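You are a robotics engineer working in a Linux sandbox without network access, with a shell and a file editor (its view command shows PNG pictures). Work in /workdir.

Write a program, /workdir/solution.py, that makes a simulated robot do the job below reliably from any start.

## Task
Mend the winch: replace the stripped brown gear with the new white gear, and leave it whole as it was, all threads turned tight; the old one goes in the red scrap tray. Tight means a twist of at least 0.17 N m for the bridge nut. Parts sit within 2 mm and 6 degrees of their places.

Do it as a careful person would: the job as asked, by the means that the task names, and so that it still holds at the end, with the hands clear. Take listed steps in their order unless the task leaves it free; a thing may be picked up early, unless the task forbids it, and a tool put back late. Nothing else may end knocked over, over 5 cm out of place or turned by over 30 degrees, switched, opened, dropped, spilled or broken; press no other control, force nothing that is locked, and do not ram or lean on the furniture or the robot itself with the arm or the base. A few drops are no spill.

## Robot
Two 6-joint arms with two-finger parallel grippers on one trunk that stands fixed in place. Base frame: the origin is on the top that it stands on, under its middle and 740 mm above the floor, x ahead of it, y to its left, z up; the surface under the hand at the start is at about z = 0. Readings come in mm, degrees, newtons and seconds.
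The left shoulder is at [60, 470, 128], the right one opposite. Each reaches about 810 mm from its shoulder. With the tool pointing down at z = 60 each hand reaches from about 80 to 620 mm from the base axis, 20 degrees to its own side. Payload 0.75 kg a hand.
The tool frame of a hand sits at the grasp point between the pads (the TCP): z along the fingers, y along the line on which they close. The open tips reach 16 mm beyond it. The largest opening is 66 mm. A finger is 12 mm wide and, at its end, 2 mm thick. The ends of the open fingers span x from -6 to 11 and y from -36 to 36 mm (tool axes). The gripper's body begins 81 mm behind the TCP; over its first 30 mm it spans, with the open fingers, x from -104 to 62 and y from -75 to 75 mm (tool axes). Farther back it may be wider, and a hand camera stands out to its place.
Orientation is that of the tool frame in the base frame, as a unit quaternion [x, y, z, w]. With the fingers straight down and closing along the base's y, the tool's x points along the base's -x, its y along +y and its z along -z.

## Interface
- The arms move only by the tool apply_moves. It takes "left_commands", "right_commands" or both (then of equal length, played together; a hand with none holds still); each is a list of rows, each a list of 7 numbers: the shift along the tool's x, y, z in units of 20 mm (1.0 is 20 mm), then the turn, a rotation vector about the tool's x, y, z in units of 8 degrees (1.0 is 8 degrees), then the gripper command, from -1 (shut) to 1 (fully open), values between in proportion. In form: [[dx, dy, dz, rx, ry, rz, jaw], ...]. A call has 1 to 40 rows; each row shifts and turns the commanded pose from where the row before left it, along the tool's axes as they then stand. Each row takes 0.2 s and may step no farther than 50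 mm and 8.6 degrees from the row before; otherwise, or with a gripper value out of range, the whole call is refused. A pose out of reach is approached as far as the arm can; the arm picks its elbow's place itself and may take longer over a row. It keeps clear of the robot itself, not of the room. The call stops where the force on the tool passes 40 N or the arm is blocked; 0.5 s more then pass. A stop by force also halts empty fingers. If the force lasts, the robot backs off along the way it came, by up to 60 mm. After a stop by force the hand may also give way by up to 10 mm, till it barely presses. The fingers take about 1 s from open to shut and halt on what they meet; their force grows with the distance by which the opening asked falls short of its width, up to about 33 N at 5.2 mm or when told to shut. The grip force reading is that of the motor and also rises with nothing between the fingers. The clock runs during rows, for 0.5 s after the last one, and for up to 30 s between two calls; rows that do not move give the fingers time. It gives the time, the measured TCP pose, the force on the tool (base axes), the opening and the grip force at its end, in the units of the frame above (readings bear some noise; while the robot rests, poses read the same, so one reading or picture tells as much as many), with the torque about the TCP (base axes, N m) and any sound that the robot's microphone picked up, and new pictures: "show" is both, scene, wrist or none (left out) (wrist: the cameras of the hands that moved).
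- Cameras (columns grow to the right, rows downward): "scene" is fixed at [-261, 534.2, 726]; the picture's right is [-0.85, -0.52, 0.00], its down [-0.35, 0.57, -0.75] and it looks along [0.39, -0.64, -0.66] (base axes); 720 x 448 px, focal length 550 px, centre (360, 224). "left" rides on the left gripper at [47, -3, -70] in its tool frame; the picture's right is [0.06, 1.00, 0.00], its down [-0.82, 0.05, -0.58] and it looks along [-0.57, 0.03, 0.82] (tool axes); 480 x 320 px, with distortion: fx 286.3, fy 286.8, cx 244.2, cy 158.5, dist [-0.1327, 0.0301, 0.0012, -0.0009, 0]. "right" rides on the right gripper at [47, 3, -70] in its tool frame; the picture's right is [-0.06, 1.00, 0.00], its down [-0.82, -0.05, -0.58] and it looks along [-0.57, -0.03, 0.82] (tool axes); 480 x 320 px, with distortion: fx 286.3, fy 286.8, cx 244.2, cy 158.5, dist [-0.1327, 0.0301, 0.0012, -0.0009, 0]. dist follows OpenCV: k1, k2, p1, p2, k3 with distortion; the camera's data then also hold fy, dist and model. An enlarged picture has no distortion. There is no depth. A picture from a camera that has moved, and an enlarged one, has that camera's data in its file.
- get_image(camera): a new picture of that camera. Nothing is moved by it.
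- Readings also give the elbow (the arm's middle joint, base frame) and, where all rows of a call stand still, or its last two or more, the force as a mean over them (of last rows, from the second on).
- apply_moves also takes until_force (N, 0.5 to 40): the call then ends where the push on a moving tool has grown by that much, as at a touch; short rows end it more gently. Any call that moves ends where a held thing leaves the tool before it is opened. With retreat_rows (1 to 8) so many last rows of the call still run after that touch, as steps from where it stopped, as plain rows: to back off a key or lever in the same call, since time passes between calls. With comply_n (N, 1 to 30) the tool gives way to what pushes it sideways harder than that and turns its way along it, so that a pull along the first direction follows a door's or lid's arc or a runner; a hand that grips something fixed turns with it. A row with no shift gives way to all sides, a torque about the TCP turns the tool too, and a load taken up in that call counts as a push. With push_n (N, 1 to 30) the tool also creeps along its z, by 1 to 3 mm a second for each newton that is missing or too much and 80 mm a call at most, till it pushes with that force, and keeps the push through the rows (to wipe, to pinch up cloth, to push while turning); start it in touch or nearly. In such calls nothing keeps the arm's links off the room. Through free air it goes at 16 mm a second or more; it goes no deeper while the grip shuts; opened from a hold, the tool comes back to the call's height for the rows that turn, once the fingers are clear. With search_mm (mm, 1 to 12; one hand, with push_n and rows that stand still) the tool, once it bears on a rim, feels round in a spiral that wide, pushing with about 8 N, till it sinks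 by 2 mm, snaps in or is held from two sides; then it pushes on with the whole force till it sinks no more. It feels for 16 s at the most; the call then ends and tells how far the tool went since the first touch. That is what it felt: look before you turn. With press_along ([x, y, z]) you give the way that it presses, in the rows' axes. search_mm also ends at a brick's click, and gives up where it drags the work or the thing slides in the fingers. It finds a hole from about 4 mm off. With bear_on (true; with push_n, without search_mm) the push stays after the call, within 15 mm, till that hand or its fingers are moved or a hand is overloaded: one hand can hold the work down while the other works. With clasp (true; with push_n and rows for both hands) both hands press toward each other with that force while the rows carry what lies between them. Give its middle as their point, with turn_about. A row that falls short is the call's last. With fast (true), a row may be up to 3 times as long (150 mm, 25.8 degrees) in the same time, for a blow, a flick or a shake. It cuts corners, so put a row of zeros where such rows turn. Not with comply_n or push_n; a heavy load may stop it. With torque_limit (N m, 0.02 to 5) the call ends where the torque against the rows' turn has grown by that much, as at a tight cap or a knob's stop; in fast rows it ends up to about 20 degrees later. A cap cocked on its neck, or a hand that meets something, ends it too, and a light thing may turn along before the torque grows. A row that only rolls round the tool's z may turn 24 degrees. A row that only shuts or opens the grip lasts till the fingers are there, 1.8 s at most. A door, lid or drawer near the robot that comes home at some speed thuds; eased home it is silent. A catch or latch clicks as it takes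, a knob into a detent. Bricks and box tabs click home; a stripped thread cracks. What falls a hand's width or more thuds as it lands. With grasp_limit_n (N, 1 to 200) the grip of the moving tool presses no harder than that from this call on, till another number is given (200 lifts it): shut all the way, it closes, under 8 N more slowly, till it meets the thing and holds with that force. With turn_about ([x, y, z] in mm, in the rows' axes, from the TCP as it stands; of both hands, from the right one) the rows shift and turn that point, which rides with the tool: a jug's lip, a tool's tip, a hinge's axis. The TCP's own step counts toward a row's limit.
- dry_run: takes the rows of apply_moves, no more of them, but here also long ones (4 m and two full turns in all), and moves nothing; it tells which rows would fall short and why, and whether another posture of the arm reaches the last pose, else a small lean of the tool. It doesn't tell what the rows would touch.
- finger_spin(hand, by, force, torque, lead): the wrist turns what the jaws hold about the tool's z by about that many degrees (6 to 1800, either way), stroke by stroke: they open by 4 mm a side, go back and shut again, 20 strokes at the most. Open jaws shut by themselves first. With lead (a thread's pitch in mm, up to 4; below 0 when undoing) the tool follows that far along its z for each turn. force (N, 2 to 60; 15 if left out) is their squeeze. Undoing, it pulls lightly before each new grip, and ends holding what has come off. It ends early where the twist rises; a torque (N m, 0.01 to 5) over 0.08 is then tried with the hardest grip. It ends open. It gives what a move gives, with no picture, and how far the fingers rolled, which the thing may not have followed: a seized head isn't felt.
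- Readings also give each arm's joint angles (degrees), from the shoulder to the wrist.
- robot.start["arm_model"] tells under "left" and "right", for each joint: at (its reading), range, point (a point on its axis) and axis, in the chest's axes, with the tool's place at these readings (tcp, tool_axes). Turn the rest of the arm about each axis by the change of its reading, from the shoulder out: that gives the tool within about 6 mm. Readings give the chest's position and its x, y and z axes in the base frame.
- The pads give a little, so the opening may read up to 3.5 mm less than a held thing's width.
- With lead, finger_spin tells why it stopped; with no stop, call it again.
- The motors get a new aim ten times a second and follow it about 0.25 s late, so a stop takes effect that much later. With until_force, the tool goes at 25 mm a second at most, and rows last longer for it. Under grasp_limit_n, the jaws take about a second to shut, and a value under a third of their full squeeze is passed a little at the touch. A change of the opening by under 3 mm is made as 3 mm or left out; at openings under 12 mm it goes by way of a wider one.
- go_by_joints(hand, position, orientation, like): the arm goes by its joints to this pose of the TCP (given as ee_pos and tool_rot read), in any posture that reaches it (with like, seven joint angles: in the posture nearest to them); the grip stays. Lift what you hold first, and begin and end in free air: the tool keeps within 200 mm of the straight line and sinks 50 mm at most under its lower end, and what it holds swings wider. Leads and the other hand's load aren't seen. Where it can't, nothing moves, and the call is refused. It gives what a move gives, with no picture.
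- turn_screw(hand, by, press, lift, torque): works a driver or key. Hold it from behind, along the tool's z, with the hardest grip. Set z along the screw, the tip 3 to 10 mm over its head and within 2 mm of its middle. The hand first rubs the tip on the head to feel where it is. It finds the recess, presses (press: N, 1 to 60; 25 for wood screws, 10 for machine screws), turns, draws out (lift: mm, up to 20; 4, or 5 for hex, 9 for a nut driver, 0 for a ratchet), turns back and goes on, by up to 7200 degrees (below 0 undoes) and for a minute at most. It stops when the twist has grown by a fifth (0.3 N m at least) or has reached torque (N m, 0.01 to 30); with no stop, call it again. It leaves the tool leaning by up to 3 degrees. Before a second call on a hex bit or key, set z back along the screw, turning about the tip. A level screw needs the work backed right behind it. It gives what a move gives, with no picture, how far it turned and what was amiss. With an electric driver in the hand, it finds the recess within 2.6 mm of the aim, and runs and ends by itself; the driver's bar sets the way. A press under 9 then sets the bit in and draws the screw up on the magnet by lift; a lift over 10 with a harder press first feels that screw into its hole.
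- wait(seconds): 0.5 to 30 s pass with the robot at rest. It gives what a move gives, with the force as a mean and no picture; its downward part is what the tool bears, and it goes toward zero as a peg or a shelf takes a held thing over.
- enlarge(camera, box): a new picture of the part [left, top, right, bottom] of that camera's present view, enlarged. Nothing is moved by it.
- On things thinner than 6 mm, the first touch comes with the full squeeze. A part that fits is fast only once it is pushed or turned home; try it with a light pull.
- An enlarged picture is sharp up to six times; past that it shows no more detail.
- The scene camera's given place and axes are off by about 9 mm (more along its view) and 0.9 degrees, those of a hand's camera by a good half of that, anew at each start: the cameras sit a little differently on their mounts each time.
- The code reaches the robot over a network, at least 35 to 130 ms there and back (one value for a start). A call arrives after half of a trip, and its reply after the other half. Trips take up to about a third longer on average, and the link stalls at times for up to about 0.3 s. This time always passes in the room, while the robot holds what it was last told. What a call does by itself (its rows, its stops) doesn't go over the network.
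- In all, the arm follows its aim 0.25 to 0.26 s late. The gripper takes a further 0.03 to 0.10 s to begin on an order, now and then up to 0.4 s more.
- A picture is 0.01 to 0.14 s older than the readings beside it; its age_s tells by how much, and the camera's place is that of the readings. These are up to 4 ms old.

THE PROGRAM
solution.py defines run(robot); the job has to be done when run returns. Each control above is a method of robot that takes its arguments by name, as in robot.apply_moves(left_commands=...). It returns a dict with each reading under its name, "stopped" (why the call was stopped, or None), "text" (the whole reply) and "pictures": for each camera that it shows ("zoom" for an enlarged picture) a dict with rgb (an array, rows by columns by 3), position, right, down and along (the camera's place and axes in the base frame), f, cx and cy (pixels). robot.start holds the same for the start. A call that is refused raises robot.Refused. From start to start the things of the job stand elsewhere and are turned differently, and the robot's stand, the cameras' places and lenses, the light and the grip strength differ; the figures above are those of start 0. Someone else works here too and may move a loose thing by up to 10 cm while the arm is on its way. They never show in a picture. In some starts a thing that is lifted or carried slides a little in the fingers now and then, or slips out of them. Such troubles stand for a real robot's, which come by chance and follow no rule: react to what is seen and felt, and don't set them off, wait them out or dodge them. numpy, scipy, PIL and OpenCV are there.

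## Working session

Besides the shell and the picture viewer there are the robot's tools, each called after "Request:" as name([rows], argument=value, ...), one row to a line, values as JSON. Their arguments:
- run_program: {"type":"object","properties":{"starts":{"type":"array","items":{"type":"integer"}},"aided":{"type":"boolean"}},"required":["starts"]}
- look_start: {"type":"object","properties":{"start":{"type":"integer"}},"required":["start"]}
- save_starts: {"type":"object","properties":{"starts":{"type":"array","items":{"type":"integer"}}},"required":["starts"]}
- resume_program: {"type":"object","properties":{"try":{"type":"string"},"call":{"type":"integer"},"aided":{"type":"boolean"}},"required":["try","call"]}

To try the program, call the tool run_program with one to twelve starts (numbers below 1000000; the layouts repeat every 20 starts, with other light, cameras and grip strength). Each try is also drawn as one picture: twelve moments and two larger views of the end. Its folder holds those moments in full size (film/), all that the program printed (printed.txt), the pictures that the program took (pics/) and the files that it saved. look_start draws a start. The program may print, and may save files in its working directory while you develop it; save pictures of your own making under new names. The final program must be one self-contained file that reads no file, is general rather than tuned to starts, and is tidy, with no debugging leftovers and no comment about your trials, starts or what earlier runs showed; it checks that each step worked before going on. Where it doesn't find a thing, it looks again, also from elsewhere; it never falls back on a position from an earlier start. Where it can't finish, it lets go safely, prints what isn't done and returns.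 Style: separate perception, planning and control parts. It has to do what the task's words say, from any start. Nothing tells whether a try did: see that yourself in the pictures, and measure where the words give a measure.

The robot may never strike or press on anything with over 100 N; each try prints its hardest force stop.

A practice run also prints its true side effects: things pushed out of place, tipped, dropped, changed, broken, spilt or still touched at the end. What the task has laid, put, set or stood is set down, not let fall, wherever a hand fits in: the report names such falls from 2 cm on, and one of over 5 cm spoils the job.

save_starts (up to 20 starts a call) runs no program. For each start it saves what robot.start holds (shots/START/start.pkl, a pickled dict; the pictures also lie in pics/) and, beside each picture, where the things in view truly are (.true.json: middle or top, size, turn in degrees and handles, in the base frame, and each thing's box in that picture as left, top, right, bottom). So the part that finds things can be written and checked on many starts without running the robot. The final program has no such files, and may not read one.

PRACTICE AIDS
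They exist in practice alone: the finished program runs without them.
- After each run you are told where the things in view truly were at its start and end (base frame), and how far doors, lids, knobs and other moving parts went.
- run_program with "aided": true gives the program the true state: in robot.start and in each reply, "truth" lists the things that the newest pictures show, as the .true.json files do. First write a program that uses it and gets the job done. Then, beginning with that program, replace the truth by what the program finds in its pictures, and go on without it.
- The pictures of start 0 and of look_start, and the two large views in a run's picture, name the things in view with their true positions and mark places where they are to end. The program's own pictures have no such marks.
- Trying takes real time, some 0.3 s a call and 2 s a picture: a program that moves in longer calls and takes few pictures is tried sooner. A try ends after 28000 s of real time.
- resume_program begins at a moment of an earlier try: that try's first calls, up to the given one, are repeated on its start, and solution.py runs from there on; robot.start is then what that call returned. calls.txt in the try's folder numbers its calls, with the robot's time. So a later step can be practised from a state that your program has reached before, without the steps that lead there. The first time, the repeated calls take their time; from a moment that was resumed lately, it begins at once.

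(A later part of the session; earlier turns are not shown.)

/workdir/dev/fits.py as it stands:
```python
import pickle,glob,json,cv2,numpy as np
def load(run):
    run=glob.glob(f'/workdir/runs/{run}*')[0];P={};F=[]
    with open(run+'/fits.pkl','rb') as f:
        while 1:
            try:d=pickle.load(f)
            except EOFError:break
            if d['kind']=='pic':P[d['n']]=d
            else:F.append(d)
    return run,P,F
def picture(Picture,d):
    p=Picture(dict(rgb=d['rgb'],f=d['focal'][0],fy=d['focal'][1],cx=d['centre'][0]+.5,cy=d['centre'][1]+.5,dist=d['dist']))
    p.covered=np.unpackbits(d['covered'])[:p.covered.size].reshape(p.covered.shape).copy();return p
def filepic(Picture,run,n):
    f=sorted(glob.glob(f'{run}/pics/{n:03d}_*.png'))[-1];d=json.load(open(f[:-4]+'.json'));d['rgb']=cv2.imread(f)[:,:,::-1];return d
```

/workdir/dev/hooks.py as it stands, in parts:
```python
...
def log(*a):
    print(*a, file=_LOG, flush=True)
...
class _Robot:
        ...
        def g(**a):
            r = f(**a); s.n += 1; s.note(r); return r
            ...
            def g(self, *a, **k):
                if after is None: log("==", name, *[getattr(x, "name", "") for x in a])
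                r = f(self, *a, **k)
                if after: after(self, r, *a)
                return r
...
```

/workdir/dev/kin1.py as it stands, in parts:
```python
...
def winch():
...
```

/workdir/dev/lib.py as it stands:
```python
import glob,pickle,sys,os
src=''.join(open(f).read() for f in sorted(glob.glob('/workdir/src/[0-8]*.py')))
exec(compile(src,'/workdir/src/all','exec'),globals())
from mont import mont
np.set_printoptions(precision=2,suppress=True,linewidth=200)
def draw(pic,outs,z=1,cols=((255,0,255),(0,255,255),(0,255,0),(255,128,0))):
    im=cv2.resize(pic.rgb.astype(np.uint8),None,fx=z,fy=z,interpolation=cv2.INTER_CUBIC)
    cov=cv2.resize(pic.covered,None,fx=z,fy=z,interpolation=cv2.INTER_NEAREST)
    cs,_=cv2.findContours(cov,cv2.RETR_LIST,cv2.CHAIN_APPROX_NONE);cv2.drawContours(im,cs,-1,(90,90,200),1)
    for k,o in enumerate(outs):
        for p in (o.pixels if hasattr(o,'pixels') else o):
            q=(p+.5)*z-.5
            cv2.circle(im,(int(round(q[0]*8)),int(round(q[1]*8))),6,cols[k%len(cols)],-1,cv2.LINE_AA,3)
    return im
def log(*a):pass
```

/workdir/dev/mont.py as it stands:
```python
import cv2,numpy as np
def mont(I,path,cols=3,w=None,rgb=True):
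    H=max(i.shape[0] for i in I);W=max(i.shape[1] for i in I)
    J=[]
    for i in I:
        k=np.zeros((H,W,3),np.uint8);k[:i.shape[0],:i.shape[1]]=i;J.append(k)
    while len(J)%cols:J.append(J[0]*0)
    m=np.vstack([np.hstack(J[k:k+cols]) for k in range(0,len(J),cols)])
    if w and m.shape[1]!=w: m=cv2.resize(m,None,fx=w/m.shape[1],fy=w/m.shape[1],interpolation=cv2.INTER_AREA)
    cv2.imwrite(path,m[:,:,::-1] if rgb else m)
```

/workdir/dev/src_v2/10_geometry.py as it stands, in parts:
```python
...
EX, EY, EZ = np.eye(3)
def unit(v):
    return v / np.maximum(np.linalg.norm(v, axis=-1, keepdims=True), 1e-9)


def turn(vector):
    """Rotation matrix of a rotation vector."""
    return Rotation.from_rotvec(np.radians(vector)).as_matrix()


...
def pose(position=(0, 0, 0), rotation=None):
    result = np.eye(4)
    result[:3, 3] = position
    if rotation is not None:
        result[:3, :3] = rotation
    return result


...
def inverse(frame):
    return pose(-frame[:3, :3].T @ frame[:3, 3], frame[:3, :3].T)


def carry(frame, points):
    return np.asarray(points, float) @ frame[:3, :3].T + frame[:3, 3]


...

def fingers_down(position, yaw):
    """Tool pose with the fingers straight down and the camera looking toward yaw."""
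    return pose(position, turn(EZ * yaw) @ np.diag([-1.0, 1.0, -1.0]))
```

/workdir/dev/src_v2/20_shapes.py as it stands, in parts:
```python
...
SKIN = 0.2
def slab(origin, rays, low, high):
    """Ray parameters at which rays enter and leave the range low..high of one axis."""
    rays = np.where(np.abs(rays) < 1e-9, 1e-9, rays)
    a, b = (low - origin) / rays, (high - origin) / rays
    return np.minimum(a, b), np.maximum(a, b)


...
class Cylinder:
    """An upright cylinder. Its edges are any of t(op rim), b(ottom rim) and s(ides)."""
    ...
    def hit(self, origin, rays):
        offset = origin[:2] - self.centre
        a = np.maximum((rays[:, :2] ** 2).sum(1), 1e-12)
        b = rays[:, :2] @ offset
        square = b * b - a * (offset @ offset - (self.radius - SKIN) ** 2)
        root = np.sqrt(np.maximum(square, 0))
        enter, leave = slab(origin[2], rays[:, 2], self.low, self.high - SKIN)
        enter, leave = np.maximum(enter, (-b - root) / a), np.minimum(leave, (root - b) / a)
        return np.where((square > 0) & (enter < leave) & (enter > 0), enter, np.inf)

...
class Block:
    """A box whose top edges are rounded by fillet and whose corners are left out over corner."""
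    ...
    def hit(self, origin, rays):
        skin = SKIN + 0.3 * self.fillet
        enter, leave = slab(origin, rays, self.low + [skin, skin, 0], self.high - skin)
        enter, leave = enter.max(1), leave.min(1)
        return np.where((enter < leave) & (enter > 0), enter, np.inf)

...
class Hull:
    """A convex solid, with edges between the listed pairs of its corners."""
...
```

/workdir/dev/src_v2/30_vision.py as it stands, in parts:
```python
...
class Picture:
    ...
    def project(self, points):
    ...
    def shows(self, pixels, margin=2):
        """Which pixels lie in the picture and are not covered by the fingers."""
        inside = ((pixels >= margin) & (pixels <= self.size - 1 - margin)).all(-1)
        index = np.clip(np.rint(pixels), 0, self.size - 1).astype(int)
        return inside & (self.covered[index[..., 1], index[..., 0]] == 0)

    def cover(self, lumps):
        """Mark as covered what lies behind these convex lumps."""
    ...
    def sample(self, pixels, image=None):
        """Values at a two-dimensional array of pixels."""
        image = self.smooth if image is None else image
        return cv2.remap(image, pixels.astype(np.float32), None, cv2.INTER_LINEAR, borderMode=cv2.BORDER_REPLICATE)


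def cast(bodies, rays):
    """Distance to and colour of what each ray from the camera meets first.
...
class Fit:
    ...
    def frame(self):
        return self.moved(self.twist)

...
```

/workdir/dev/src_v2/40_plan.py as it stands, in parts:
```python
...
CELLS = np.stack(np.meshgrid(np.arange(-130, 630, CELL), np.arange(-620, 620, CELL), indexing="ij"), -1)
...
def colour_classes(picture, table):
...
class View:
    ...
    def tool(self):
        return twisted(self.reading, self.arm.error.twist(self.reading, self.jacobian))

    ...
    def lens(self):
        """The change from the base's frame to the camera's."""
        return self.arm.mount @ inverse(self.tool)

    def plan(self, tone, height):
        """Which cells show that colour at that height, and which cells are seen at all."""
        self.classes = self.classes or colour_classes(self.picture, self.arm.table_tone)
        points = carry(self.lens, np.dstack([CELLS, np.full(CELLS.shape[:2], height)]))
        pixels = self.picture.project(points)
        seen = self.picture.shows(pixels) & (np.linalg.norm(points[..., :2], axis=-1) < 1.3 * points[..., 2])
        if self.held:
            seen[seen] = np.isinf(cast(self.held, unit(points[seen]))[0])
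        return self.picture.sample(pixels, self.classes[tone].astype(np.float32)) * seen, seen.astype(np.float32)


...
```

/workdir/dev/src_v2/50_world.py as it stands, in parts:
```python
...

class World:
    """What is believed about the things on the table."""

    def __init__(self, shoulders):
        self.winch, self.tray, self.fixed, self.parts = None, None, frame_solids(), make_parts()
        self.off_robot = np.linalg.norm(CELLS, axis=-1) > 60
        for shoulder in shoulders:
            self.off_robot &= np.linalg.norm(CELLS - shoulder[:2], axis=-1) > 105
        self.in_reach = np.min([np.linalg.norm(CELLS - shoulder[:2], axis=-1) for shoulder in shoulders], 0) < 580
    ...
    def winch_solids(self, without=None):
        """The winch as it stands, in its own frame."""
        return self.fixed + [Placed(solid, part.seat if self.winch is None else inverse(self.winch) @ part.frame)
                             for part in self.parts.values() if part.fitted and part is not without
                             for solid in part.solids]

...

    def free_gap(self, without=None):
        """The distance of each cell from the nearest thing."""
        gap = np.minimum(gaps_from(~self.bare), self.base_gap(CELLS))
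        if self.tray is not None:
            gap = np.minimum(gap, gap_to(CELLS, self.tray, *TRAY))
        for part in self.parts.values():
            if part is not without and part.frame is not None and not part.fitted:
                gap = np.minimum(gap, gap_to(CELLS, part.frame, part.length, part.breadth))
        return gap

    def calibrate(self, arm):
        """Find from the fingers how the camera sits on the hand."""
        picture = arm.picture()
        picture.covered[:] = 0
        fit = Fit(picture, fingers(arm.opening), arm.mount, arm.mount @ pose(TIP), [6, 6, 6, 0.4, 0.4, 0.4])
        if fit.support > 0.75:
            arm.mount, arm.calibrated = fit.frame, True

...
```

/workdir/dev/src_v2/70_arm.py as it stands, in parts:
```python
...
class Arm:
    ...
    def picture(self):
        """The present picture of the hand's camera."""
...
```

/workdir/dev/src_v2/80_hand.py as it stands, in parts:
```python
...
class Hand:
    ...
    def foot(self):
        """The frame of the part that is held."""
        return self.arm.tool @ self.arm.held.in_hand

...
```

```bash
cd /workdir && python3 - <<'EOF'
import re
def sub(path, old, new, count=1):
    s=open(path).read(); assert old in s, (path, old); open(path,'w').write(s.replace(old,new,count))
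f='src/20_shapes.py'
sub(f,'''        offset = origin[:2] - self.centre
        a = np.maximum((rays[:, :2] ** 2).sum(1), 1e-12)
        b = rays[:, :2] @ offset
        square = b * b - a * (offset @ offset - (self.radius - SKIN) ** 2)
        root = np.sqrt(np.maximum(square, 0))
        enter, leave = slab(origin[2], rays[:, 2], self.low, self.high - SKIN)
''','''        x, y = origin[..., 0] - self.centre[0], origin[..., 1] - self.centre[1]
        a = np.maximum(rays[..., 0] ** 2 + rays[..., 1] ** 2, 1e-12)
        b = rays[..., 0] * x + rays[..., 1] * y
        square = b * b - a * (x * x + y * y - (self.radius - SKIN) ** 2)
        root = np.sqrt(np.maximum(square, 0))
        enter, leave = slab(origin[..., 2], rays[..., 2], self.low, self.high - SKIN)
''')
sub(f,'enter, leave = enter.max(1), leave.min(1)','enter, leave = enter.max(-1), leave.min(-1)')
f='src/10_geometry.py'
sub(f,'''def fingers_down(position, yaw):
    """Tool pose with the fingers straight down and the camera looking toward yaw."""
    return pose(position, turn(EZ * yaw) @ np.diag([-1.0, 1.0, -1.0]))
''','''def fingers_down(position, yaw, pitch=0.0):
    """Tool pose with the camera looking toward yaw; the fingers point down, and by pitch away from that way."""
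    return pose(position, turn(EZ * yaw) @ turn(EY * pitch) @ np.diag([-1.0, 1.0, -1.0]))


def above(position, height):
    return np.array([position[0], position[1], height], float)


def apart(first, second):
    """The level distance between two frames."""
    return float(np.linalg.norm(first[:2, 3] - second[:2, 3]))
''')
EOF
cat > src/25_model.py <<'EOF'


# ============================================================================
# What the things look like. The winch's frame lies on the table under the
# middle pin, with y toward the first gear and x toward the motor's side.
# ============================================================================

TABLE, BLUE, METAL, BLACK = (180, 168, 138), (70, 88, 112), (200, 200, 198), (48, 48, 47)
YELLOW, RED, GREEN, BROWN = (225, 180, 50), (170, 62, 55), (62, 125, 72), (130, 105, 72)
WHITE, BRASS, HOLE = (210, 206, 196), (165, 122, 40), (120, 120, 118)

TIP = np.array([2.5, 0.0, 16.0])
FINGER = np.array([(-5, 0, 0), (5, 0, 0), (5, 1.6, 0), (-5, 1.6, 0),
                   (-18.3, 3.7, -36), (18.3, 3.7, -36), (11.8, 18.1, -36), (-11.8, 18.1, -36)])
BODY = np.array([(x, y, -81) for x in np.linspace(-104, 62, 8) for y in np.linspace(-75, 75, 7)]
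                + [(x, y, z) for x in (-45, 0, 45) for y in (-45, 0, 45) for z in (-150, -230)] + [(62, 0, -65)])


def both_fingers(points, opening):
    """Points of one finger, set on each side of the tool."""
    return [(points + [0, opening / 2, 0]) * [1, side, 1] + TIP for side in (-1, 1)]


def fingers(opening):
    """The ends of both fingers, in the tool's frame."""
    return [Hull(corners, [(0, 1), (0, 4), (2, 6)], BLACK) for corners in both_fingers(FINGER, opening)]


def finger_bulk(opening):
    """Corners of two convex lumps a finger that hold all of it that the hand's camera sees."""
    blade = np.array([(-5, 0, 0), (5, 0, 0), (5, 1.6, 0), (-27.2, 6.2, -60), (16.3, 6.2, -60), (16.3, 29, -60)])
    root = np.array([(13, 3.7, -38), (13, 60, -38), (24, 5, -50), (24, 60, -50),
                     (24, 5, -66), (24, 60, -66), (-20, 6, -60), (-20, 60, -60)])
    return both_fingers(blade, opening) + both_fingers(root, opening)


def hand_points(opening):
    """Points on the fingers, the gripper's body and the wrist."""
    finger = np.concatenate([FINGER[:4] + share * (FINGER[4:] - FINGER[:4]) for share in np.linspace(0, 1.5, 7)])
    return np.concatenate([*both_fingers(finger, opening), BODY])


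BASE, BASE_MIDDLE, TRAY = (200, 100), pose((12.75, 0, 0)), (140, 110)
STUD_Y, STUD_TOP, THREAD_TOP, PITCH = 86.0, 87.0, 86.0, 1.0
PIN_TOP, STUB_TOP, KEY_TOP = 78.5, 64.5, 93.0


def frame_solids():
    """The fixed parts of the winch."""
    solids = [Block([-37, -100, 0], [62.5, 100, 30], BLUE, fillet=2.5, corner=4, edges="t"),
              Block([-7.3, -118.2, 0], [32.7, 118.2, 2], METAL, corner=1, edges="t"),
              Cylinder(40.4, 40, 14.5, 31, 38.5, BRASS, ""), Cylinder(40.4, 40, 9.6, 31, 39.2, BRASS, "t")]
    for y in (-STUD_Y, STUD_Y):
        solids += [Cylinder(0, y, 7, 30, 72, METAL), Cylinder(0, y, 2.95, 72, STUD_TOP - 1, HOLE, "s"),
                   Cylinder(0, y, 2.1, 80, STUD_TOP, METAL, "t")]
    for y, collar, top in ((40, 31, PIN_TOP), (0, 41, PIN_TOP), (-40, 51, STUB_TOP)):
        solids += [Cylinder(0, y, 6.9, 30, collar, BRASS), Cylinder(0, y, 2.95, collar, top - 2, HOLE, "s"),
                   Cylinder(0, y, 1.9, collar, top, METAL, "t")]
    return solids


def tray_solids():
    corner = np.array([TRAY[1] / 2, TRAY[0] / 2])
    sides = [sign * (corner - 4) * axis for axis in np.eye(2) for sign in (-1, 1)]
    return [Block([*-corner, 0], [*corner, 4], RED),
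            *(Block([*(side - corner + abs(side)), 0], [*(side + corner - abs(side)), 28], RED) for side in sides)]


def gear_solids(colour, height):
    return [Cylinder(0, 0, 27.5, 0, 7.5, colour, ""), Cylinder(0, 0, 24.5, 0, 8, colour, "t"),
            Cylinder(0, 0, 14.5, 8, 19.5, colour, ""), Cylinder(0, 0, 7, 20, height, colour, "ts", 1.0)]


def output_gear_solids():
    return [Cylinder(0, 0, 27.5, 0, 7.5, RED, ""), Cylinder(0, 0, 24.5, 0, 8, RED, "t"),
            Cylinder(0, 0, 11, 8, 19.8, RED, "tb", 1.5), Cylinder(0, 0, 8.1, 20, 29.8, RED, "t", 1.5),
            Cylinder(0, 0, 6.8, 30, 42, RED, "")]


def bridge_solids():
    return [Block([-15, -100, 0], [15, 100, 8], METAL, corner=8), Cylinder(0, -40, 8.25, 7, 8.01, HOLE, "t"),
            *(Cylinder(0, y, 3.2, 7, 8.01, HOLE, "t") for y in (-STUD_Y, 0, 40, STUD_Y))]


def drum_solids():
    return [Cylinder(0, 0, 19, 19, 22, YELLOW), Cylinder(0, 0, 15, 3, 19, YELLOW, "s"),
            Cylinder(0, 0, 19, 0, 3, YELLOW)]


def nut_solids():
    return [Cylinder(0, 0, 12.1, 3.2, 14.8, BLACK, step=1.5)]


class Part:
    """A part of the winch and where it is believed to be. Its frame lies in the middle of its foot.

    tone: the class of its colour; size: its length (0 if it is round), breadth and height;
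    seat: its foot in the winch's frame; clear: the height of its foot when just off its pins;
    width: what the fingers take hold of; tips: how high above its foot the fingertips go.
    Its middle lies where it is broadest, and its twin is the other way round in which it has the same outline.
    """

    def __init__(self, name, solids, tone, size, seat, clear, width, tips):
        self.name, self.solids, self.tone = name, solids, tone
        self.length, self.breadth, self.height = size
        self.seat, self.clear, self.width, self.tips = pose(seat), clear, width, tips
        self.threaded, gear = name.endswith("nut"), name.endswith("gear")
        self.middle = EZ * (4 if gear else self.height / 2)
        self.twin = None if gear else pose(self.middle) @ pose(rotation=turn(180 * (EZ if self.length else EX)))
        self.twin = None if gear else self.twin @ pose(-self.middle)
        self.swing = {"bridge": 0.8, "drum": 18.0}.get(name, 6.0)
        self.frame, self.fitted, self.gripped, self.in_hand = None, False, None, None

    def lowest(self, frame):
        """The height of the lowest point of a round part at this frame."""
        sine = np.hypot(*frame[:2, 2])
        return min(frame[2, 3] + z * frame[2, 2] - solid.radius * sine
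                   for solid in self.solids for z in (solid.low, solid.high))


def make_parts():
    parts = [Part("drum", drum_solids(), "yellow", (0, 38, 22), (0, -40, 81), KEY_TOP, 38, 8),
             Part("far nut", nut_solids(), "black", (0, 25, 15), (0, -STUD_Y, 80), STUD_TOP, 25, 5.5),
             Part("near nut", nut_solids(), "black", (0, 25, 15), (0, STUD_Y, 80), STUD_TOP, 25, 5.5),
             Part("bridge", bridge_solids(), "grey", (200, 30, 8), (0, 0, 72), KEY_TOP, 30, 1.5),
             Part("red gear", output_gear_solids(), "red", (0, 58, 42), (0, -40, 51), STUB_TOP, 22, 11),
             Part("green gear", gear_solids(GREEN, 30), "green", (0, 58, 30), (0, 0, 41), PIN_TOP, 14, 23),
             Part("brown gear", gear_solids(BROWN, 40), "brown", (0, 58, 40), (0, 40, 31), PIN_TOP, 14, 24),
             Part("white gear", gear_solids(WHITE, 40), "white", (0, 58, 40), (0, 40, 31), PIN_TOP, 14, 24)]
    return {part.name: part for part in parts}
EOF
python3 - <<'EOF'
f='/workdir/src/40_plan.py'
s=open(f).read()
s=s.replace('''    def plan(self, tone, height):
        """Which cells show that colour at that height, and which cells are seen at all."""
        self.classes = self.classes or colour_classes(self.picture, self.arm.table_tone)
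        points = carry(self.lens, np.dstack([CELLS, np.full(CELLS.shape[:2], height)]))
''','''    def shown(self, tone, pixels):
        """How much of a class of colour a two-dimensional array of pixels shows."""
        self.classes = self.classes or colour_classes(self.picture, self.arm.table_tone)
        return self.picture.sample(pixels, self.classes[tone].astype(np.float32))

    def plan(self, tone, height):
        """Which cells show that colour at that height, and which cells are seen at all."""
        points = carry(self.lens, np.dstack([CELLS, np.zeros(CELLS.shape[:2]) + height]))
''').replace("return self.picture.sample(pixels, self.classes[tone].astype(np.float32)) * seen, seen.astype(np.float32)","return self.shown(tone, pixels) * seen, seen.astype(np.float32)")
s+='''

class Patch:
    """The rays of a view round a part, and whether each shows its colour. Known things hide it or may look alike."""

    def __init__(self, view, part, frame, margin, known):
        lens, self.part = view.lens, part
        radius, step = max(part.length, part.breadth) / 2 + margin, max(part.breadth, part.length / 4) / 16
        offsets = np.mgrid[-radius:radius:step, -radius:radius:step, :1].reshape(3, -1).T
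        points = carry(lens @ frame, part.middle) + offsets[np.linalg.norm(offsets, axis=1) < radius]
        pixels = view.picture.project(points)
        seen = view.picture.shows(pixels) & (np.linalg.norm(points[:, :2], axis=1) < 1.3 * points[:, 2])
        rays, shown = unit(points[seen]), view.shown(part.tone, pixels[None])[0, seen]
        self.depth, colour = cast([(solids, lens @ place) for solids, place in known], rays)
        alike = np.isfinite(self.depth) & (np.linalg.norm(np.log(colour / part.solids[0].colour), axis=1) < 0.7)
        self.eye, self.rays = inverse(lens)[:3, 3], rays @ lens[:3, :3]
        self.wanted, self.unwanted = shown * ~alike, 1 - shown

    def areas(self, frames):
        """For each frame, the area that the part's shape and its colour have in common, and that they cover."""
        turns = frames[:, :3, :3]
        eyes, rays = (self.eye - frames[:, None, :3, 3]) @ turns, self.rays @ turns
        hit = np.any([solid.hit(eyes, rays) < self.depth for solid in self.part.solids], 0)
        return np.array([hit @ self.wanted, self.wanted.sum() + hit @ self.unwanted + 5])


def overlap(patches, frames):
    """How well the part's shape covers its colour at each of these frames, up to 1."""
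    common, covered = sum(patch.areas(frames) for patch in patches)
    return common / covered


def best_overlap(patches, frame, shift, swing):
    """Search round a frame, by that spread of shifts and turns, for the best overlap. Gives both."""
    random, middle, best = np.random.default_rng(0), pose(patches[0].part.middle), frame[None]
    for share in 0.8 ** np.arange(16 if swing else 8):
        trials = best[random.integers(len(best), size=300 if swing else 100)] @ middle
        spread = share * random.uniform(0.3, 1, (len(trials), 1))
        trials[:, :3, 3] += random.normal(size=(len(trials), 3)) * shift * spread
        trials[:, :3, :3] = turn(random.normal(size=(len(trials), 3)) * swing * share ** 0.5 * spread) @ trials[:, :3, :3]
        trials = np.concatenate([best, trials @ inverse(middle)])
        scores = overlap(patches, trials)
        moved = np.linalg.norm((trials - frame)[:, :3] @ middle[:, 3], axis=1) / shift
        order = np.argsort(0.01 * moved ** 2 - scores)
        best = trials[order[:int(4 + 26 * share)]]
    return float(scores[order[0]]), best[0]
'''
open(f,'w').write(s)
EOF
```

```text
(no output)
```

```bash
cd /workdir && python3 - <<'EOF'
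f='src/50_world.py'
s=open(f).read()
s=s.replace('''BASE, BASE_MIDDLE, TRAY = (200, 100), pose((12.75, 0, 0)), (140, 110)


class World''','class World')
a=s.index('    def free_gap('); b=s.index('    def calibrate(')
s=s[:a]+'''    def bodies(self, without):
        """The solids and the frame of each other thing that is known."""
        loose = [part for part in self.parts.values() if part is not without and not part.fitted]
        return [(self.winch_solids(without), self.winch), (tray_solids(), self.tray),
                *((part.solids, part.frame) for part in loose if part.frame is not None)]

    def relief(self, without):
        """How high the other things that are known stand over each cell."""
        heights = np.zeros(CELLS.shape[:2], np.float32)
        for solids, frame in self.bodies(without):
            near = np.linalg.norm(CELLS - frame[:2, 3], axis=-1) < 130
            eyes = carry(inverse(frame), np.insert(CELLS[near], 2, 200, axis=1))
            depth = np.min([solid.hit(eyes, -frame[2, :3]) for solid in solids], 0)
            heights[near] = np.maximum(heights[near], 200 - depth)
        return heights

'''+s[b:]
open(f,'w').write(s)
EOF
cat > dev/off.py <<'EOF'
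"""rebuild worlds and views from logged runs"""
import sys;sys.path.insert(0,'/workdir/dev')
from lib import *
from fits import *
class FakeArm: pass
def checkpoint(run,name): return pickle.load(open(glob.glob(f'/workdir/runs/{run}*')[0]+f'/cp_{name}.pkl','rb'))
class FakeView(View):
    def __init__(s,pic,tool,mount,tone):
        s.picture,s._tool,s.held,s.classes=pic,tool,[],None
        s.arm=FakeArm();s.arm.mount,s.arm.table_tone=mount,tone
    tool=property(lambda s:s._tool)
def world_of(cp,state=None):
    w=World([np.array([60,470,128.]),np.array([60,-470,128.])]);w.__dict__.update(cp['world'])
    for n,p in cp['parts'].items():
        for k in ('frame','fitted','gripped','in_hand'):setattr(w.parts[n],k,p[k])
    if state:
        for n,(f,fit,ih) in state['parts'].items():w.parts[n].frame,w.parts[n].fitted,w.parts[n].in_hand=f,fit,ih
    return w
def view_of(cp,P,f):
    st=f['state'];lens=f['others'][0]@inverse(st['winch'])
    side=min(st['arms'],key=lambda s:np.abs(st['arms'][s][1]@inverse(st['arms'][s][0])-lens).max())
    tone=[a[0]['table_tone'] for a in cp['arms'] if a[0]['side']==side][0]
    return FakeView(picture(Picture,P[f['n']]),st['arms'][side][0],st['arms'][side][1],tone)
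EOF
cat > dev/iou1.py <<'EOF'
import sys;sys.path.insert(0,'/workdir/dev')
from off import *
R=[]
for r in sorted(glob.glob('/workdir/runs/028*'))+glob.glob('/workdir/runs/026_start10[0-6]'):
    r=r.split('/')[-1];run,P,F=load(r);cp=checkpoint(r,'survey')
    for f in F:
        if f['who']!='fit_part':continue
        w=world_of(cp,f['state']);v=view_of(cp,P,f);g=inverse(v.lens)@f['guess']
        c=[p for p in w.parts.values() if p.frame is not None and apart(p.frame,g)<1e-3 and abs(p.frame[2,3]-g[2,3])<3.1]
        if not c:continue
        p=c[0];fr=inverse(v.lens)@f['frame']
        pa=Patch(v,p,fr,12,w.bodies(p));a=pa.areas(fr[None])[:,0]
        R.append((r[-3:],f['n'],p.name,fr[2,3]>20,f['support'],len(f['pixels']),a[0]/a[1],v.tool[2,3]))
pickle.dump(R,open('/workdir/dev/iou.pkl','wb'))
for name in sorted({x[2] for x in R}):
    for fitted in (False,True):
        X=[x for x in R if x[2]==name and x[3]==fitted]
        if not X:continue
        a=np.array([(x[4],x[6]) for x in X])
        print(name,fitted,len(X),'sup',np.percentile(a[:,0],[2,10,50]),'iou',np.percentile(a[:,1],[2,10,50]),[(x[0],x[1],round(x[4],2),round(x[6],2)) for x in sorted(X,key=lambda x:x[6])[:3]])
EOF
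time python3 dev/iou1.py
```

```text
bridge False 80 sup [0.98 0.99 1.  ] iou [0.4  0.63 0.84] [('100', 94, 1.0, np.float32(0.39)), ('120', 99, 1.0, np.float32(0.4)), ('112', 93, 1.0, np.float32(0.4))]
bridge True 16 sup [0.96 0.97 0.98] iou [0.39 0.51 0.59] [('103', 99, 0.96, np.float32(0.35)), ('123', 106, 0.98, np.float32(0.5)), ('102', 98, 0.97, np.float32(0.52))]
brown gear False 54 sup [0.43 0.54 0.84] iou [0.   0.   0.81] [('112', 52, 0.89, np.float32(0.0)), ('114', 47, 0.89, np.float32(0.0)), ('115', 47, 0.89, np.float32(0.0))]
drum False 74 sup [0.85 0.87 0.94] iou [0.92 0.93 0.95] [('114', 120, 0.94, np.float32(0.92)), ('114', 14, 0.94, np.float32(0.92)), ('117', 15, 0.89, np.float32(0.93))]
drum True 16 sup [0.91 0.91 0.94] iou [0.9  0.91 0.92] [('105', 150, 0.95, np.float32(0.9)), ('117', 145, 0.92, np.float32(0.91)), ('106', 141, 0.92, np.float32(0.91))]
far nut False 81 sup [0.75 0.8  0.87] iou [0.81 0.83 0.88] [('122', 131, 0.98, np.float32(0.77)), ('120', 123, 0.86, np.float32(0.81)), ('121', 19, 0.85, np.float32(0.81))]
far nut True 16 sup [0.73 0.74 0.76] iou [0.52 0.54 0.59] [('105', 141, 0.77, np.float32(0.52)), ('104', 122, 0.74, np.float32(0.53)), ('100', 140, 0.82, np.float32(0.54))]
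green gear False 75 sup [0.64 0.82 0.88] iou [0.84 0.86 0.88] [('106', 72, 0.03, np.float32(0.0)), ('106', 74, 0.88, np.float32(0.84)), ('100', 68, 0.63, np.float32(0.84))]
green gear True 16 sup [0.79 0.81 0.86] iou [0.69 0.72 0.75] [('114', 77, 0.94, np.float32(0.68)), ('119', 78, 0.86, np.float32(0.71)), ('115', 73, 0.87, np.float32(0.72))]
near nut False 78 sup [0.73 0.78 0.87] iou [0.8  0.82 0.88] [('117', 106, 0.81, np.float32(0.76)), ('112', 105, 0.72, np.float32(0.78)), ('114', 101, 0.95, np.float32(0.81))]
near nut True 16 sup [0.73 0.75 0.91] iou [0.38 0.48 0.73] [('115', 103, 0.82, np.float32(0.34)), ('112', 116, 0.79, np.float32(0.48)), ('120', 120, 0.8, np.float32(0.48))]
red gear False 150 sup [0.   0.19 0.57] iou [0.   0.   0.56] [('116', 77, 0.02, np.float32(0.0)), ('116', 78, 0.0, np.float32(0.0)), ('101', 36, 0.09, np.float32(0.0))]
red gear True 16 sup [0.79 0.81 0.85] iou [0.85 0.86 0.87] [('106', 97, 0.84, np.float32(0.85)), ('118', 87, 0.84, np.float32(0.86)), ('102', 87, 0.92, np.float32(0.86))]
white gear False 78 sup [0.32 0.8  0.9 ] iou [0.27 0.39 0.78] [('122', 57, 0.08, np.float32(0.0)), ('122', 58, 0.39, np.float32(0.25)), ('106', 62, 0.81, np.float32(0.29))]
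white gear True 16 sup [0.83 0.84 0.89] iou [0.41 0.46 0.52] [('102', 66, 0.92, np.float32(0.38)), ('119', 70, 0.86, np.float32(0.46)), ('103', 62, 0.84, np.float32(0.46))]
real	0m22.310s
user	0m20.361s
sys	0m1.040s
```

```bash
cd /workdir; ls; ls src dev; wc -l src/* dev/src_v2/*; cat dev/build.sh
```

```text
__pycache__
dev
pics
runs
shots
solution.py
src
start0
dev:
base0.py
build.sh
bundle.py
cal1.py
cal2.py
cal3.py
col1.py
fing0.py
fing1.py
fing2.py
fing3.py
fits.py
fol.py
fric1.py
fric2.py
geo1.py
geo2.py
geo3.py
hooks.py
iou.pkl
iou1.py
kin.pkl
kin1.py
lay.py
lib.py
mont.py
moves.py
nutp.py
off.py
ov.py
set1.py
show.py
slid.py
src_v1
src_v2
st.py
sv1.py
sv2.py
sv3.py
t_a.py
t_b.py
t_cal.py
t_data.py
t_dis.py
t_fric.py
t_set.py
t_survey.py

src:
10_geometry.py
20_shapes.py
25_model.py
30_vision.py
40_plan.py
50_world.py
60_planning.py
70_arm.py
80_hand.py
90_job.py
    90 src/10_geometry.py
   118 src/20_shapes.py
   130 src/25_model.py
   209 src/30_vision.py
   156 src/40_plan.py
   178 src/50_world.py
   123 src/60_planning.py
   281 src/70_arm.py
   265 src/80_hand.py
   159 src/90_job.py
    81 dev/src_v2/10_geometry.py
   118 dev/src_v2/20_shapes.py
    99 dev/src_v2/25_model.py
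   209 dev/src_v2/30_vision.py
   106 dev/src_v2/40_plan.py
   175 dev/src_v2/50_world.py
   123 dev/src_v2/60_planning.py
   281 dev/src_v2/70_arm.py
   265 dev/src_v2/80_hand.py
   159 dev/src_v2/90_job.py
  3325 total
#!/bin/bash
# usage: build.sh [tail.py ...]
cd /workdir; cat src/[0-9]*.py "$@" > solution.py; python3 -m py_compile solution.py && wc -l solution.py
```

```bash
cd /workdir; cat src/10_geometry* src/20_shapes* src/25_model*
```

```text
import cv2
import numpy as np
from scipy.optimize import least_squares
from scipy.spatial import ConvexHull
from scipy.spatial.transform import Rotation

# ============================================================================
# Geometry: poses are 4 x 4 matrices, lengths are mm, angles are degrees
# ============================================================================

EX, EY, EZ = np.eye(3)


def unit(v):
    return v / np.maximum(np.linalg.norm(v, axis=-1, keepdims=True), 1e-9)


def turn(vector):
    """Rotation matrix of a rotation vector."""
    return Rotation.from_rotvec(np.radians(vector)).as_matrix()


def turn_of(matrix):
    """Rotation vector of a rotation matrix."""
    return np.degrees(Rotation.from_matrix(matrix).as_rotvec())


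def pose(position=(0, 0, 0), rotation=None):
    result = np.eye(4)
    result[:3, 3] = position
    if rotation is not None:
        result[:3, :3] = rotation
    return result


def upright(position, yaw=0.0):
    return pose(position, turn(EZ * yaw))


def inverse(frame):
    return pose(-frame[:3, :3].T @ frame[:3, 3], frame[:3, :3].T)


def carry(frame, points):
    return np.asarray(points, float) @ frame[:3, :3].T + frame[:3, 3]


def shifted(frame, offset):
    return pose(offset) @ frame


def twisted(frame, twist):
    """The frame shifted by twist[:3] and turned about its origin by twist[3:]."""
    return pose(frame[:3, 3] + twist[:3], turn(twist[3:]) @ frame[:3, :3])


def twist_between(start, end):
    return np.r_[end[:3, 3] - start[:3, 3], turn_of(end[:3, :3] @ start[:3, :3].T)]


def yaw_of(frame):
    return float(np.degrees(np.arctan2(frame[1, 0], frame[0, 0])))


def tilt_of(frame):
    return float(np.degrees(np.arccos(np.clip(frame[2, 2], -1, 1))))


def wrapped(angle, period=360.0):
    return (angle + period / 2) % period - period / 2


def look_of(tool):
    """The direction in which the camera of a hand looks."""
    return wrapped(yaw_of(tool) + 180)


def fingers_down(position, yaw, pitch=0.0):
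    """Tool pose with the camera looking toward yaw; the fingers point down, and by pitch away from that way."""
    return pose(position, turn(EZ * yaw) @ turn(EY * pitch) @ np.diag([-1.0, 1.0, -1.0]))


def above(position, height):
    return np.array([position[0], position[1], height], float)


def apart(first, second):
    """The level distance between two frames."""
    return float(np.linalg.norm(first[:2, 3] - second[:2, 3]))


# ============================================================================
# Shapes: simple solids that give their edges and can be hit by rays
# ============================================================================

SKIN = 0.2


def slab(origin, rays, low, high):
    """Ray parameters at which rays enter and leave the range low..high of one axis."""
    rays = np.where(np.abs(rays) < 1e-9, 1e-9, rays)
    a, b = (low - origin) / rays, (high - origin) / rays
    return np.minimum(a, b), np.maximum(a, b)


def line_samples(start, end, step):
    start, end = np.asarray(start, float), np.asarray(end, float)
    count = max(2, int(np.linalg.norm(end - start) / step))
    share = (np.arange(count)[:, None] + 0.5) / count
    return start + share * (end - start), np.tile(unit(end - start), (count, 1))


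class Cylinder:
    """An upright cylinder. Its edges are any of t(op rim), b(ottom rim) and s(ides)."""

    def __init__(self, x, y, radius, low, high, colour, edges="tbs", step=2.0):
        self.centre, self.radius, self.low, self.high = np.array([x, y], float), radius, low, high
        self.colour, self.kinds, self.step = colour, edges, step

    def hit(self, origin, rays):
        x, y = origin[..., 0] - self.centre[0], origin[..., 1] - self.centre[1]
        a = np.maximum(rays[..., 0] ** 2 + rays[..., 1] ** 2, 1e-12)
        b = rays[..., 0] * x + rays[..., 1] * y
        square = b * b - a * (x * x + y * y - (self.radius - SKIN) ** 2)
        root = np.sqrt(np.maximum(square, 0))
        enter, leave = slab(origin[..., 2], rays[..., 2], self.low, self.high - SKIN)
        enter, leave = np.maximum(enter, (-b - root) / a), np.minimum(leave, (root - b) / a)
        return np.where((square > 0) & (enter < leave) & (enter > 0), enter, np.inf)

    def edges(self, eye):
        count = max(14, int(2 * np.pi * round(self.radius) / self.step))
        angle = np.arange(count) * 2 * np.pi / count
        radial = np.c_[np.cos(angle), np.sin(angle), np.zeros(count)]
        for kind, z in (("t", self.high), ("b", self.low)):
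            if kind in self.kinds:
                yield np.r_[self.centre, z] + self.radius * radial, np.cross(EZ, radial)
        offset = eye[:2] - self.centre
        if "s" in self.kinds:
            spread = np.arccos(min(1.0, self.radius / max(np.linalg.norm(offset), 1e-6)))
            for side in np.arctan2(offset[1], offset[0]) + np.array([-spread, spread]):
                foot = self.centre + self.radius * np.array([np.cos(side), np.sin(side)])
                yield line_samples([*foot, self.low], [*foot, self.high], self.step)


class Block:
    """A box whose top edges are rounded by fillet and whose corners are left out over corner."""

    def __init__(self, low, high, colour, fillet=0.0, corner=2.0, edges="tb", step=3.0):
        self.low, self.high = np.array(low, float), np.array(high, float)
        self.colour, self.fillet, self.corner, self.kinds, self.step = colour, fillet, corner, edges, step

    def hit(self, origin, rays):
        skin = SKIN + 0.3 * self.fillet
        enter, leave = slab(origin, rays, self.low + [skin, skin, 0], self.high - skin)
        enter, leave = enter.max(-1), leave.min(-1)
        return np.where((enter < leave) & (enter > 0), enter, np.inf)

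    def edges(self, eye):
        for axis in (0, 1):
            for sign, place in ((-1, self.low[axis]), (1, self.high[axis])):
                outward = sign * np.eye(3)[axis]
                start, end = self.low + self.corner, self.high - self.corner
                start[axis] = end[axis] = place
                facing = sign * (eye[axis] - place) > 0
                if facing and "b" in self.kinds:
                    start[2] = end[2] = self.low[2]
                    yield line_samples(start, end, self.step)
                if "t" in self.kinds and not (facing and self.fillet):
                    start[2] = end[2] = self.high[2]
                    points, along = line_samples(start, end, self.step)
                    points -= self.fillet * (outward + EZ)
                    normal = unit(np.cross(along, eye - points))
                    yield points + self.fillet * normal * np.sign(normal @ (outward + EZ))[:, None], along


class Hull:
    """A convex solid, with edges between the listed pairs of its corners."""

    def __init__(self, corners, pairs, colour, step=1.0):
        self.corners, self.pairs, self.colour, self.step = np.array(corners, float), pairs, colour, step
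        self.faces = ConvexHull(self.corners).equations

    def hit(self, origin, rays):
        closing = rays @ self.faces[:, :3].T
        closing = np.where(np.abs(closing) < 1e-9, 1e-9, closing)
        distance = -(self.faces[:, :3] @ origin + self.faces[:, 3] + SKIN) / closing
        enter = np.where(closing < 0, distance, -np.inf).max(1)
        leave = np.where(closing > 0, distance, np.inf).min(1)
        return np.where((enter < leave) & (enter > 0), enter, np.inf)

    def edges(self, eye):
        for a, b in self.pairs:
            yield line_samples(self.corners[a], self.corners[b], self.step)


class Placed:
    """A solid that is set into another frame."""

    def __init__(self, solid, frame):
        self.solid, self.frame, self.back, self.colour = solid, frame, inverse(frame), solid.colour

    def hit(self, origin, rays):
        return self.solid.hit(carry(self.back, origin), rays @ self.frame[:3, :3])

    def edges(self, eye):
        for points, along in self.solid.edges(carry(self.back, eye)):
            yield carry(self.frame, points), along @ self.frame[:3, :3].T



# ============================================================================
# What the things look like. The winch's frame lies on the table under the
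# middle pin, with y toward the first gear and x toward the motor's side.
# ============================================================================

TABLE, BLUE, METAL, BLACK = (180, 168, 138), (70, 88, 112), (200, 200, 198), (48, 48, 47)
YELLOW, RED, GREEN, BROWN = (225, 180, 50), (170, 62, 55), (62, 125, 72), (130, 105, 72)
WHITE, BRASS, HOLE = (210, 206, 196), (165, 122, 40), (120, 120, 118)

TIP = np.array([2.5, 0.0, 16.0])
FINGER = np.array([(-5, 0, 0), (5, 0, 0), (5, 1.6, 0), (-5, 1.6, 0),
                   (-18.3, 3.7, -36), (18.3, 3.7, -36), (11.8, 18.1, -36), (-11.8, 18.1, -36)])
BODY = np.array([(x, y, -81) for x in np.linspace(-104, 62, 8) for y in np.linspace(-75, 75, 7)]
                + [(x, y, z) for x in (-45, 0, 45) for y in (-45, 0, 45) for z in (-150, -230)] + [(62, 0, -65)])


def both_fingers(points, opening):
    """Points of one finger, set on each side of the tool."""
    return [(points + [0, opening / 2, 0]) * [1, side, 1] + TIP for side in (-1, 1)]


def fingers(opening):
    """The ends of both fingers, in the tool's frame."""
    return [Hull(corners, [(0, 1), (0, 4), (2, 6)], BLACK) for corners in both_fingers(FINGER, opening)]


def finger_bulk(opening):
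    """Corners of two convex lumps a finger that hold all of it that the hand's camera sees."""
    blade = np.array([(-5, 0, 0), (5, 0, 0), (5, 1.6, 0), (-27.2, 6.2, -60), (16.3, 6.2, -60), (16.3, 29, -60)])
    root = np.array([(13, 3.7, -38), (13, 60, -38), (24, 5, -50), (24, 60, -50),
                     (24, 5, -66), (24, 60, -66), (-20, 6, -60), (-20, 60, -60)])
    return both_fingers(blade, opening) + both_fingers(root, opening)


def hand_points(opening):
    """Points on the fingers, the gripper's body and the wrist."""
    finger = np.concatenate([FINGER[:4] + share * (FINGER[4:] - FINGER[:4]) for share in np.linspace(0, 1.5, 7)])
    return np.concatenate([*both_fingers(finger, opening), BODY])


BASE, BASE_MIDDLE, TRAY = (200, 100), pose((12.75, 0, 0)), (140, 110)
STUD_Y, STUD_TOP, THREAD_TOP, PITCH = 86.0, 87.0, 86.0, 1.0
PIN_TOP, STUB_TOP, KEY_TOP = 78.5, 64.5, 93.0


def frame_solids():
    """The fixed parts of the winch."""
    solids = [Block([-37, -100, 0], [62.5, 100, 30], BLUE, fillet=2.5, corner=4, edges="t"),
              Block([-7.3, -118.2, 0], [32.7, 118.2, 2], METAL, corner=1, edges="t"),
              Cylinder(40.4, 40, 14.5, 31, 38.5, BRASS, ""), Cylinder(40.4, 40, 9.6, 31, 39.2, BRASS, "t")]
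    for y in (-STUD_Y, STUD_Y):
        solids += [Cylinder(0, y, 7, 30, 72, METAL), Cylinder(0, y, 2.95, 72, STUD_TOP - 1, HOLE, "s"),
                   Cylinder(0, y, 2.1, 80, STUD_TOP, METAL, "t")]
    for y, collar, top in ((40, 31, PIN_TOP), (0, 41, PIN_TOP), (-40, 51, STUB_TOP)):
        solids += [Cylinder(0, y, 6.9, 30, collar, BRASS), Cylinder(0, y, 2.95, collar, top - 2, HOLE, "s"),
                   Cylinder(0, y, 1.9, collar, top, METAL, "t")]
    return solids


def tray_solids():
    corner = np.array([TRAY[1] / 2, TRAY[0] / 2])
    sides = [sign * (corner - 4) * axis for axis in np.eye(2) for sign in (-1, 1)]
    return [Block([*-corner, 0], [*corner, 4], RED),
            *(Block([*(side - corner + abs(side)), 0], [*(side + corner - abs(side)), 28], RED) for side in sides)]


def gear_solids(colour, height):
    return [Cylinder(0, 0, 27.5, 0, 7.5, colour, ""), Cylinder(0, 0, 24.5, 0, 8, colour, "t"),
            Cylinder(0, 0, 14.5, 8, 19.5, colour, ""), Cylinder(0, 0, 7, 20, height, colour, "ts", 1.0)]


def output_gear_solids():
    return [Cylinder(0, 0, 27.5, 0, 7.5, RED, ""), Cylinder(0, 0, 24.5, 0, 8, RED, "t"),
            Cylinder(0, 0, 11, 8, 19.8, RED, "tb", 1.5), Cylinder(0, 0, 8.1, 20, 29.8, RED, "t", 1.5),
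            Cylinder(0, 0, 6.8, 30, 42, RED, "")]


def bridge_solids():
    return [Block([-15, -100, 0], [15, 100, 8], METAL, corner=8), Cylinder(0, -40, 8.25, 7, 8.01, HOLE, "t"),
            *(Cylinder(0, y, 3.2, 7, 8.01, HOLE, "t") for y in (-STUD_Y, 0, 40, STUD_Y))]


def drum_solids():
    return [Cylinder(0, 0, 19, 19, 22, YELLOW), Cylinder(0, 0, 15, 3, 19, YELLOW, "s"),
            Cylinder(0, 0, 19, 0, 3, YELLOW)]


def nut_solids():
    return [Cylinder(0, 0, 12.1, 3.2, 14.8, BLACK, step=1.5)]


class Part:
    """A part of the winch and where it is believed to be. Its frame lies in the middle of its foot.

    tone: the class of its colour; size: its length (0 if it is round), breadth and height;
    seat: its foot in the winch's frame; clear: the height of its foot when just off its pins;
    width: what the fingers take hold of; tips: how high above its foot the fingertips go.
    Its middle lies where it is broadest, and its twin is the other way round in which it has the same outline.
    """

    def __init__(self, name, solids, tone, size, seat, clear, width, tips):
        self.name, self.solids, self.tone = name, solids, tone
        self.length, self.breadth, self.height = size
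        self.seat, self.clear, self.width, self.tips = pose(seat), clear, width, tips
        self.threaded, gear = name.endswith("nut"), name.endswith("gear")
        self.middle = EZ * (4 if gear else self.height / 2)
        self.twin = None if gear else pose(self.middle) @ pose(rotation=turn(180 * (EZ if self.length else EX)))
        self.twin = None if gear else self.twin @ pose(-self.middle)
        self.swing = {"bridge": 0.8, "drum": 18.0}.get(name, 6.0)
        self.frame, self.fitted, self.gripped, self.in_hand = None, False, None, None

    def lowest(self, frame):
        """The height of the lowest point of a round part at this frame."""
        sine = np.hypot(*frame[:2, 2])
        return min(frame[2, 3] + z * frame[2, 2] - solid.radius * sine
                   for solid in self.solids for z in (solid.low, solid.high))


def make_parts():
    parts = [Part("drum", drum_solids(), "yellow", (0, 38, 22), (0, -40, 81), KEY_TOP, 38, 8),
             Part("far nut", nut_solids(), "black", (0, 25, 15), (0, -STUD_Y, 80), STUD_TOP, 25, 5.5),
             Part("near nut", nut_solids(), "black", (0, 25, 15), (0, STUD_Y, 80), STUD_TOP, 25, 5.5),
             Part("bridge", bridge_solids(), "grey", (200, 30, 8), (0, 0, 72), KEY_TOP, 30, 1.5),
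             Part("red gear", output_gear_solids(), "red", (0, 58, 42), (0, -40, 51), STUB_TOP, 22, 11),
             Part("green gear", gear_solids(GREEN, 30), "green", (0, 58, 30), (0, 0, 41), PIN_TOP, 14, 23),
             Part("brown gear", gear_solids(BROWN, 40), "brown", (0, 58, 40), (0, 40, 31), PIN_TOP, 14, 24),
             Part("white gear", gear_solids(WHITE, 40), "white", (0, 58, 40), (0, 40, 31), PIN_TOP, 14, 24)]
    return {part.name: part for part in parts}
```

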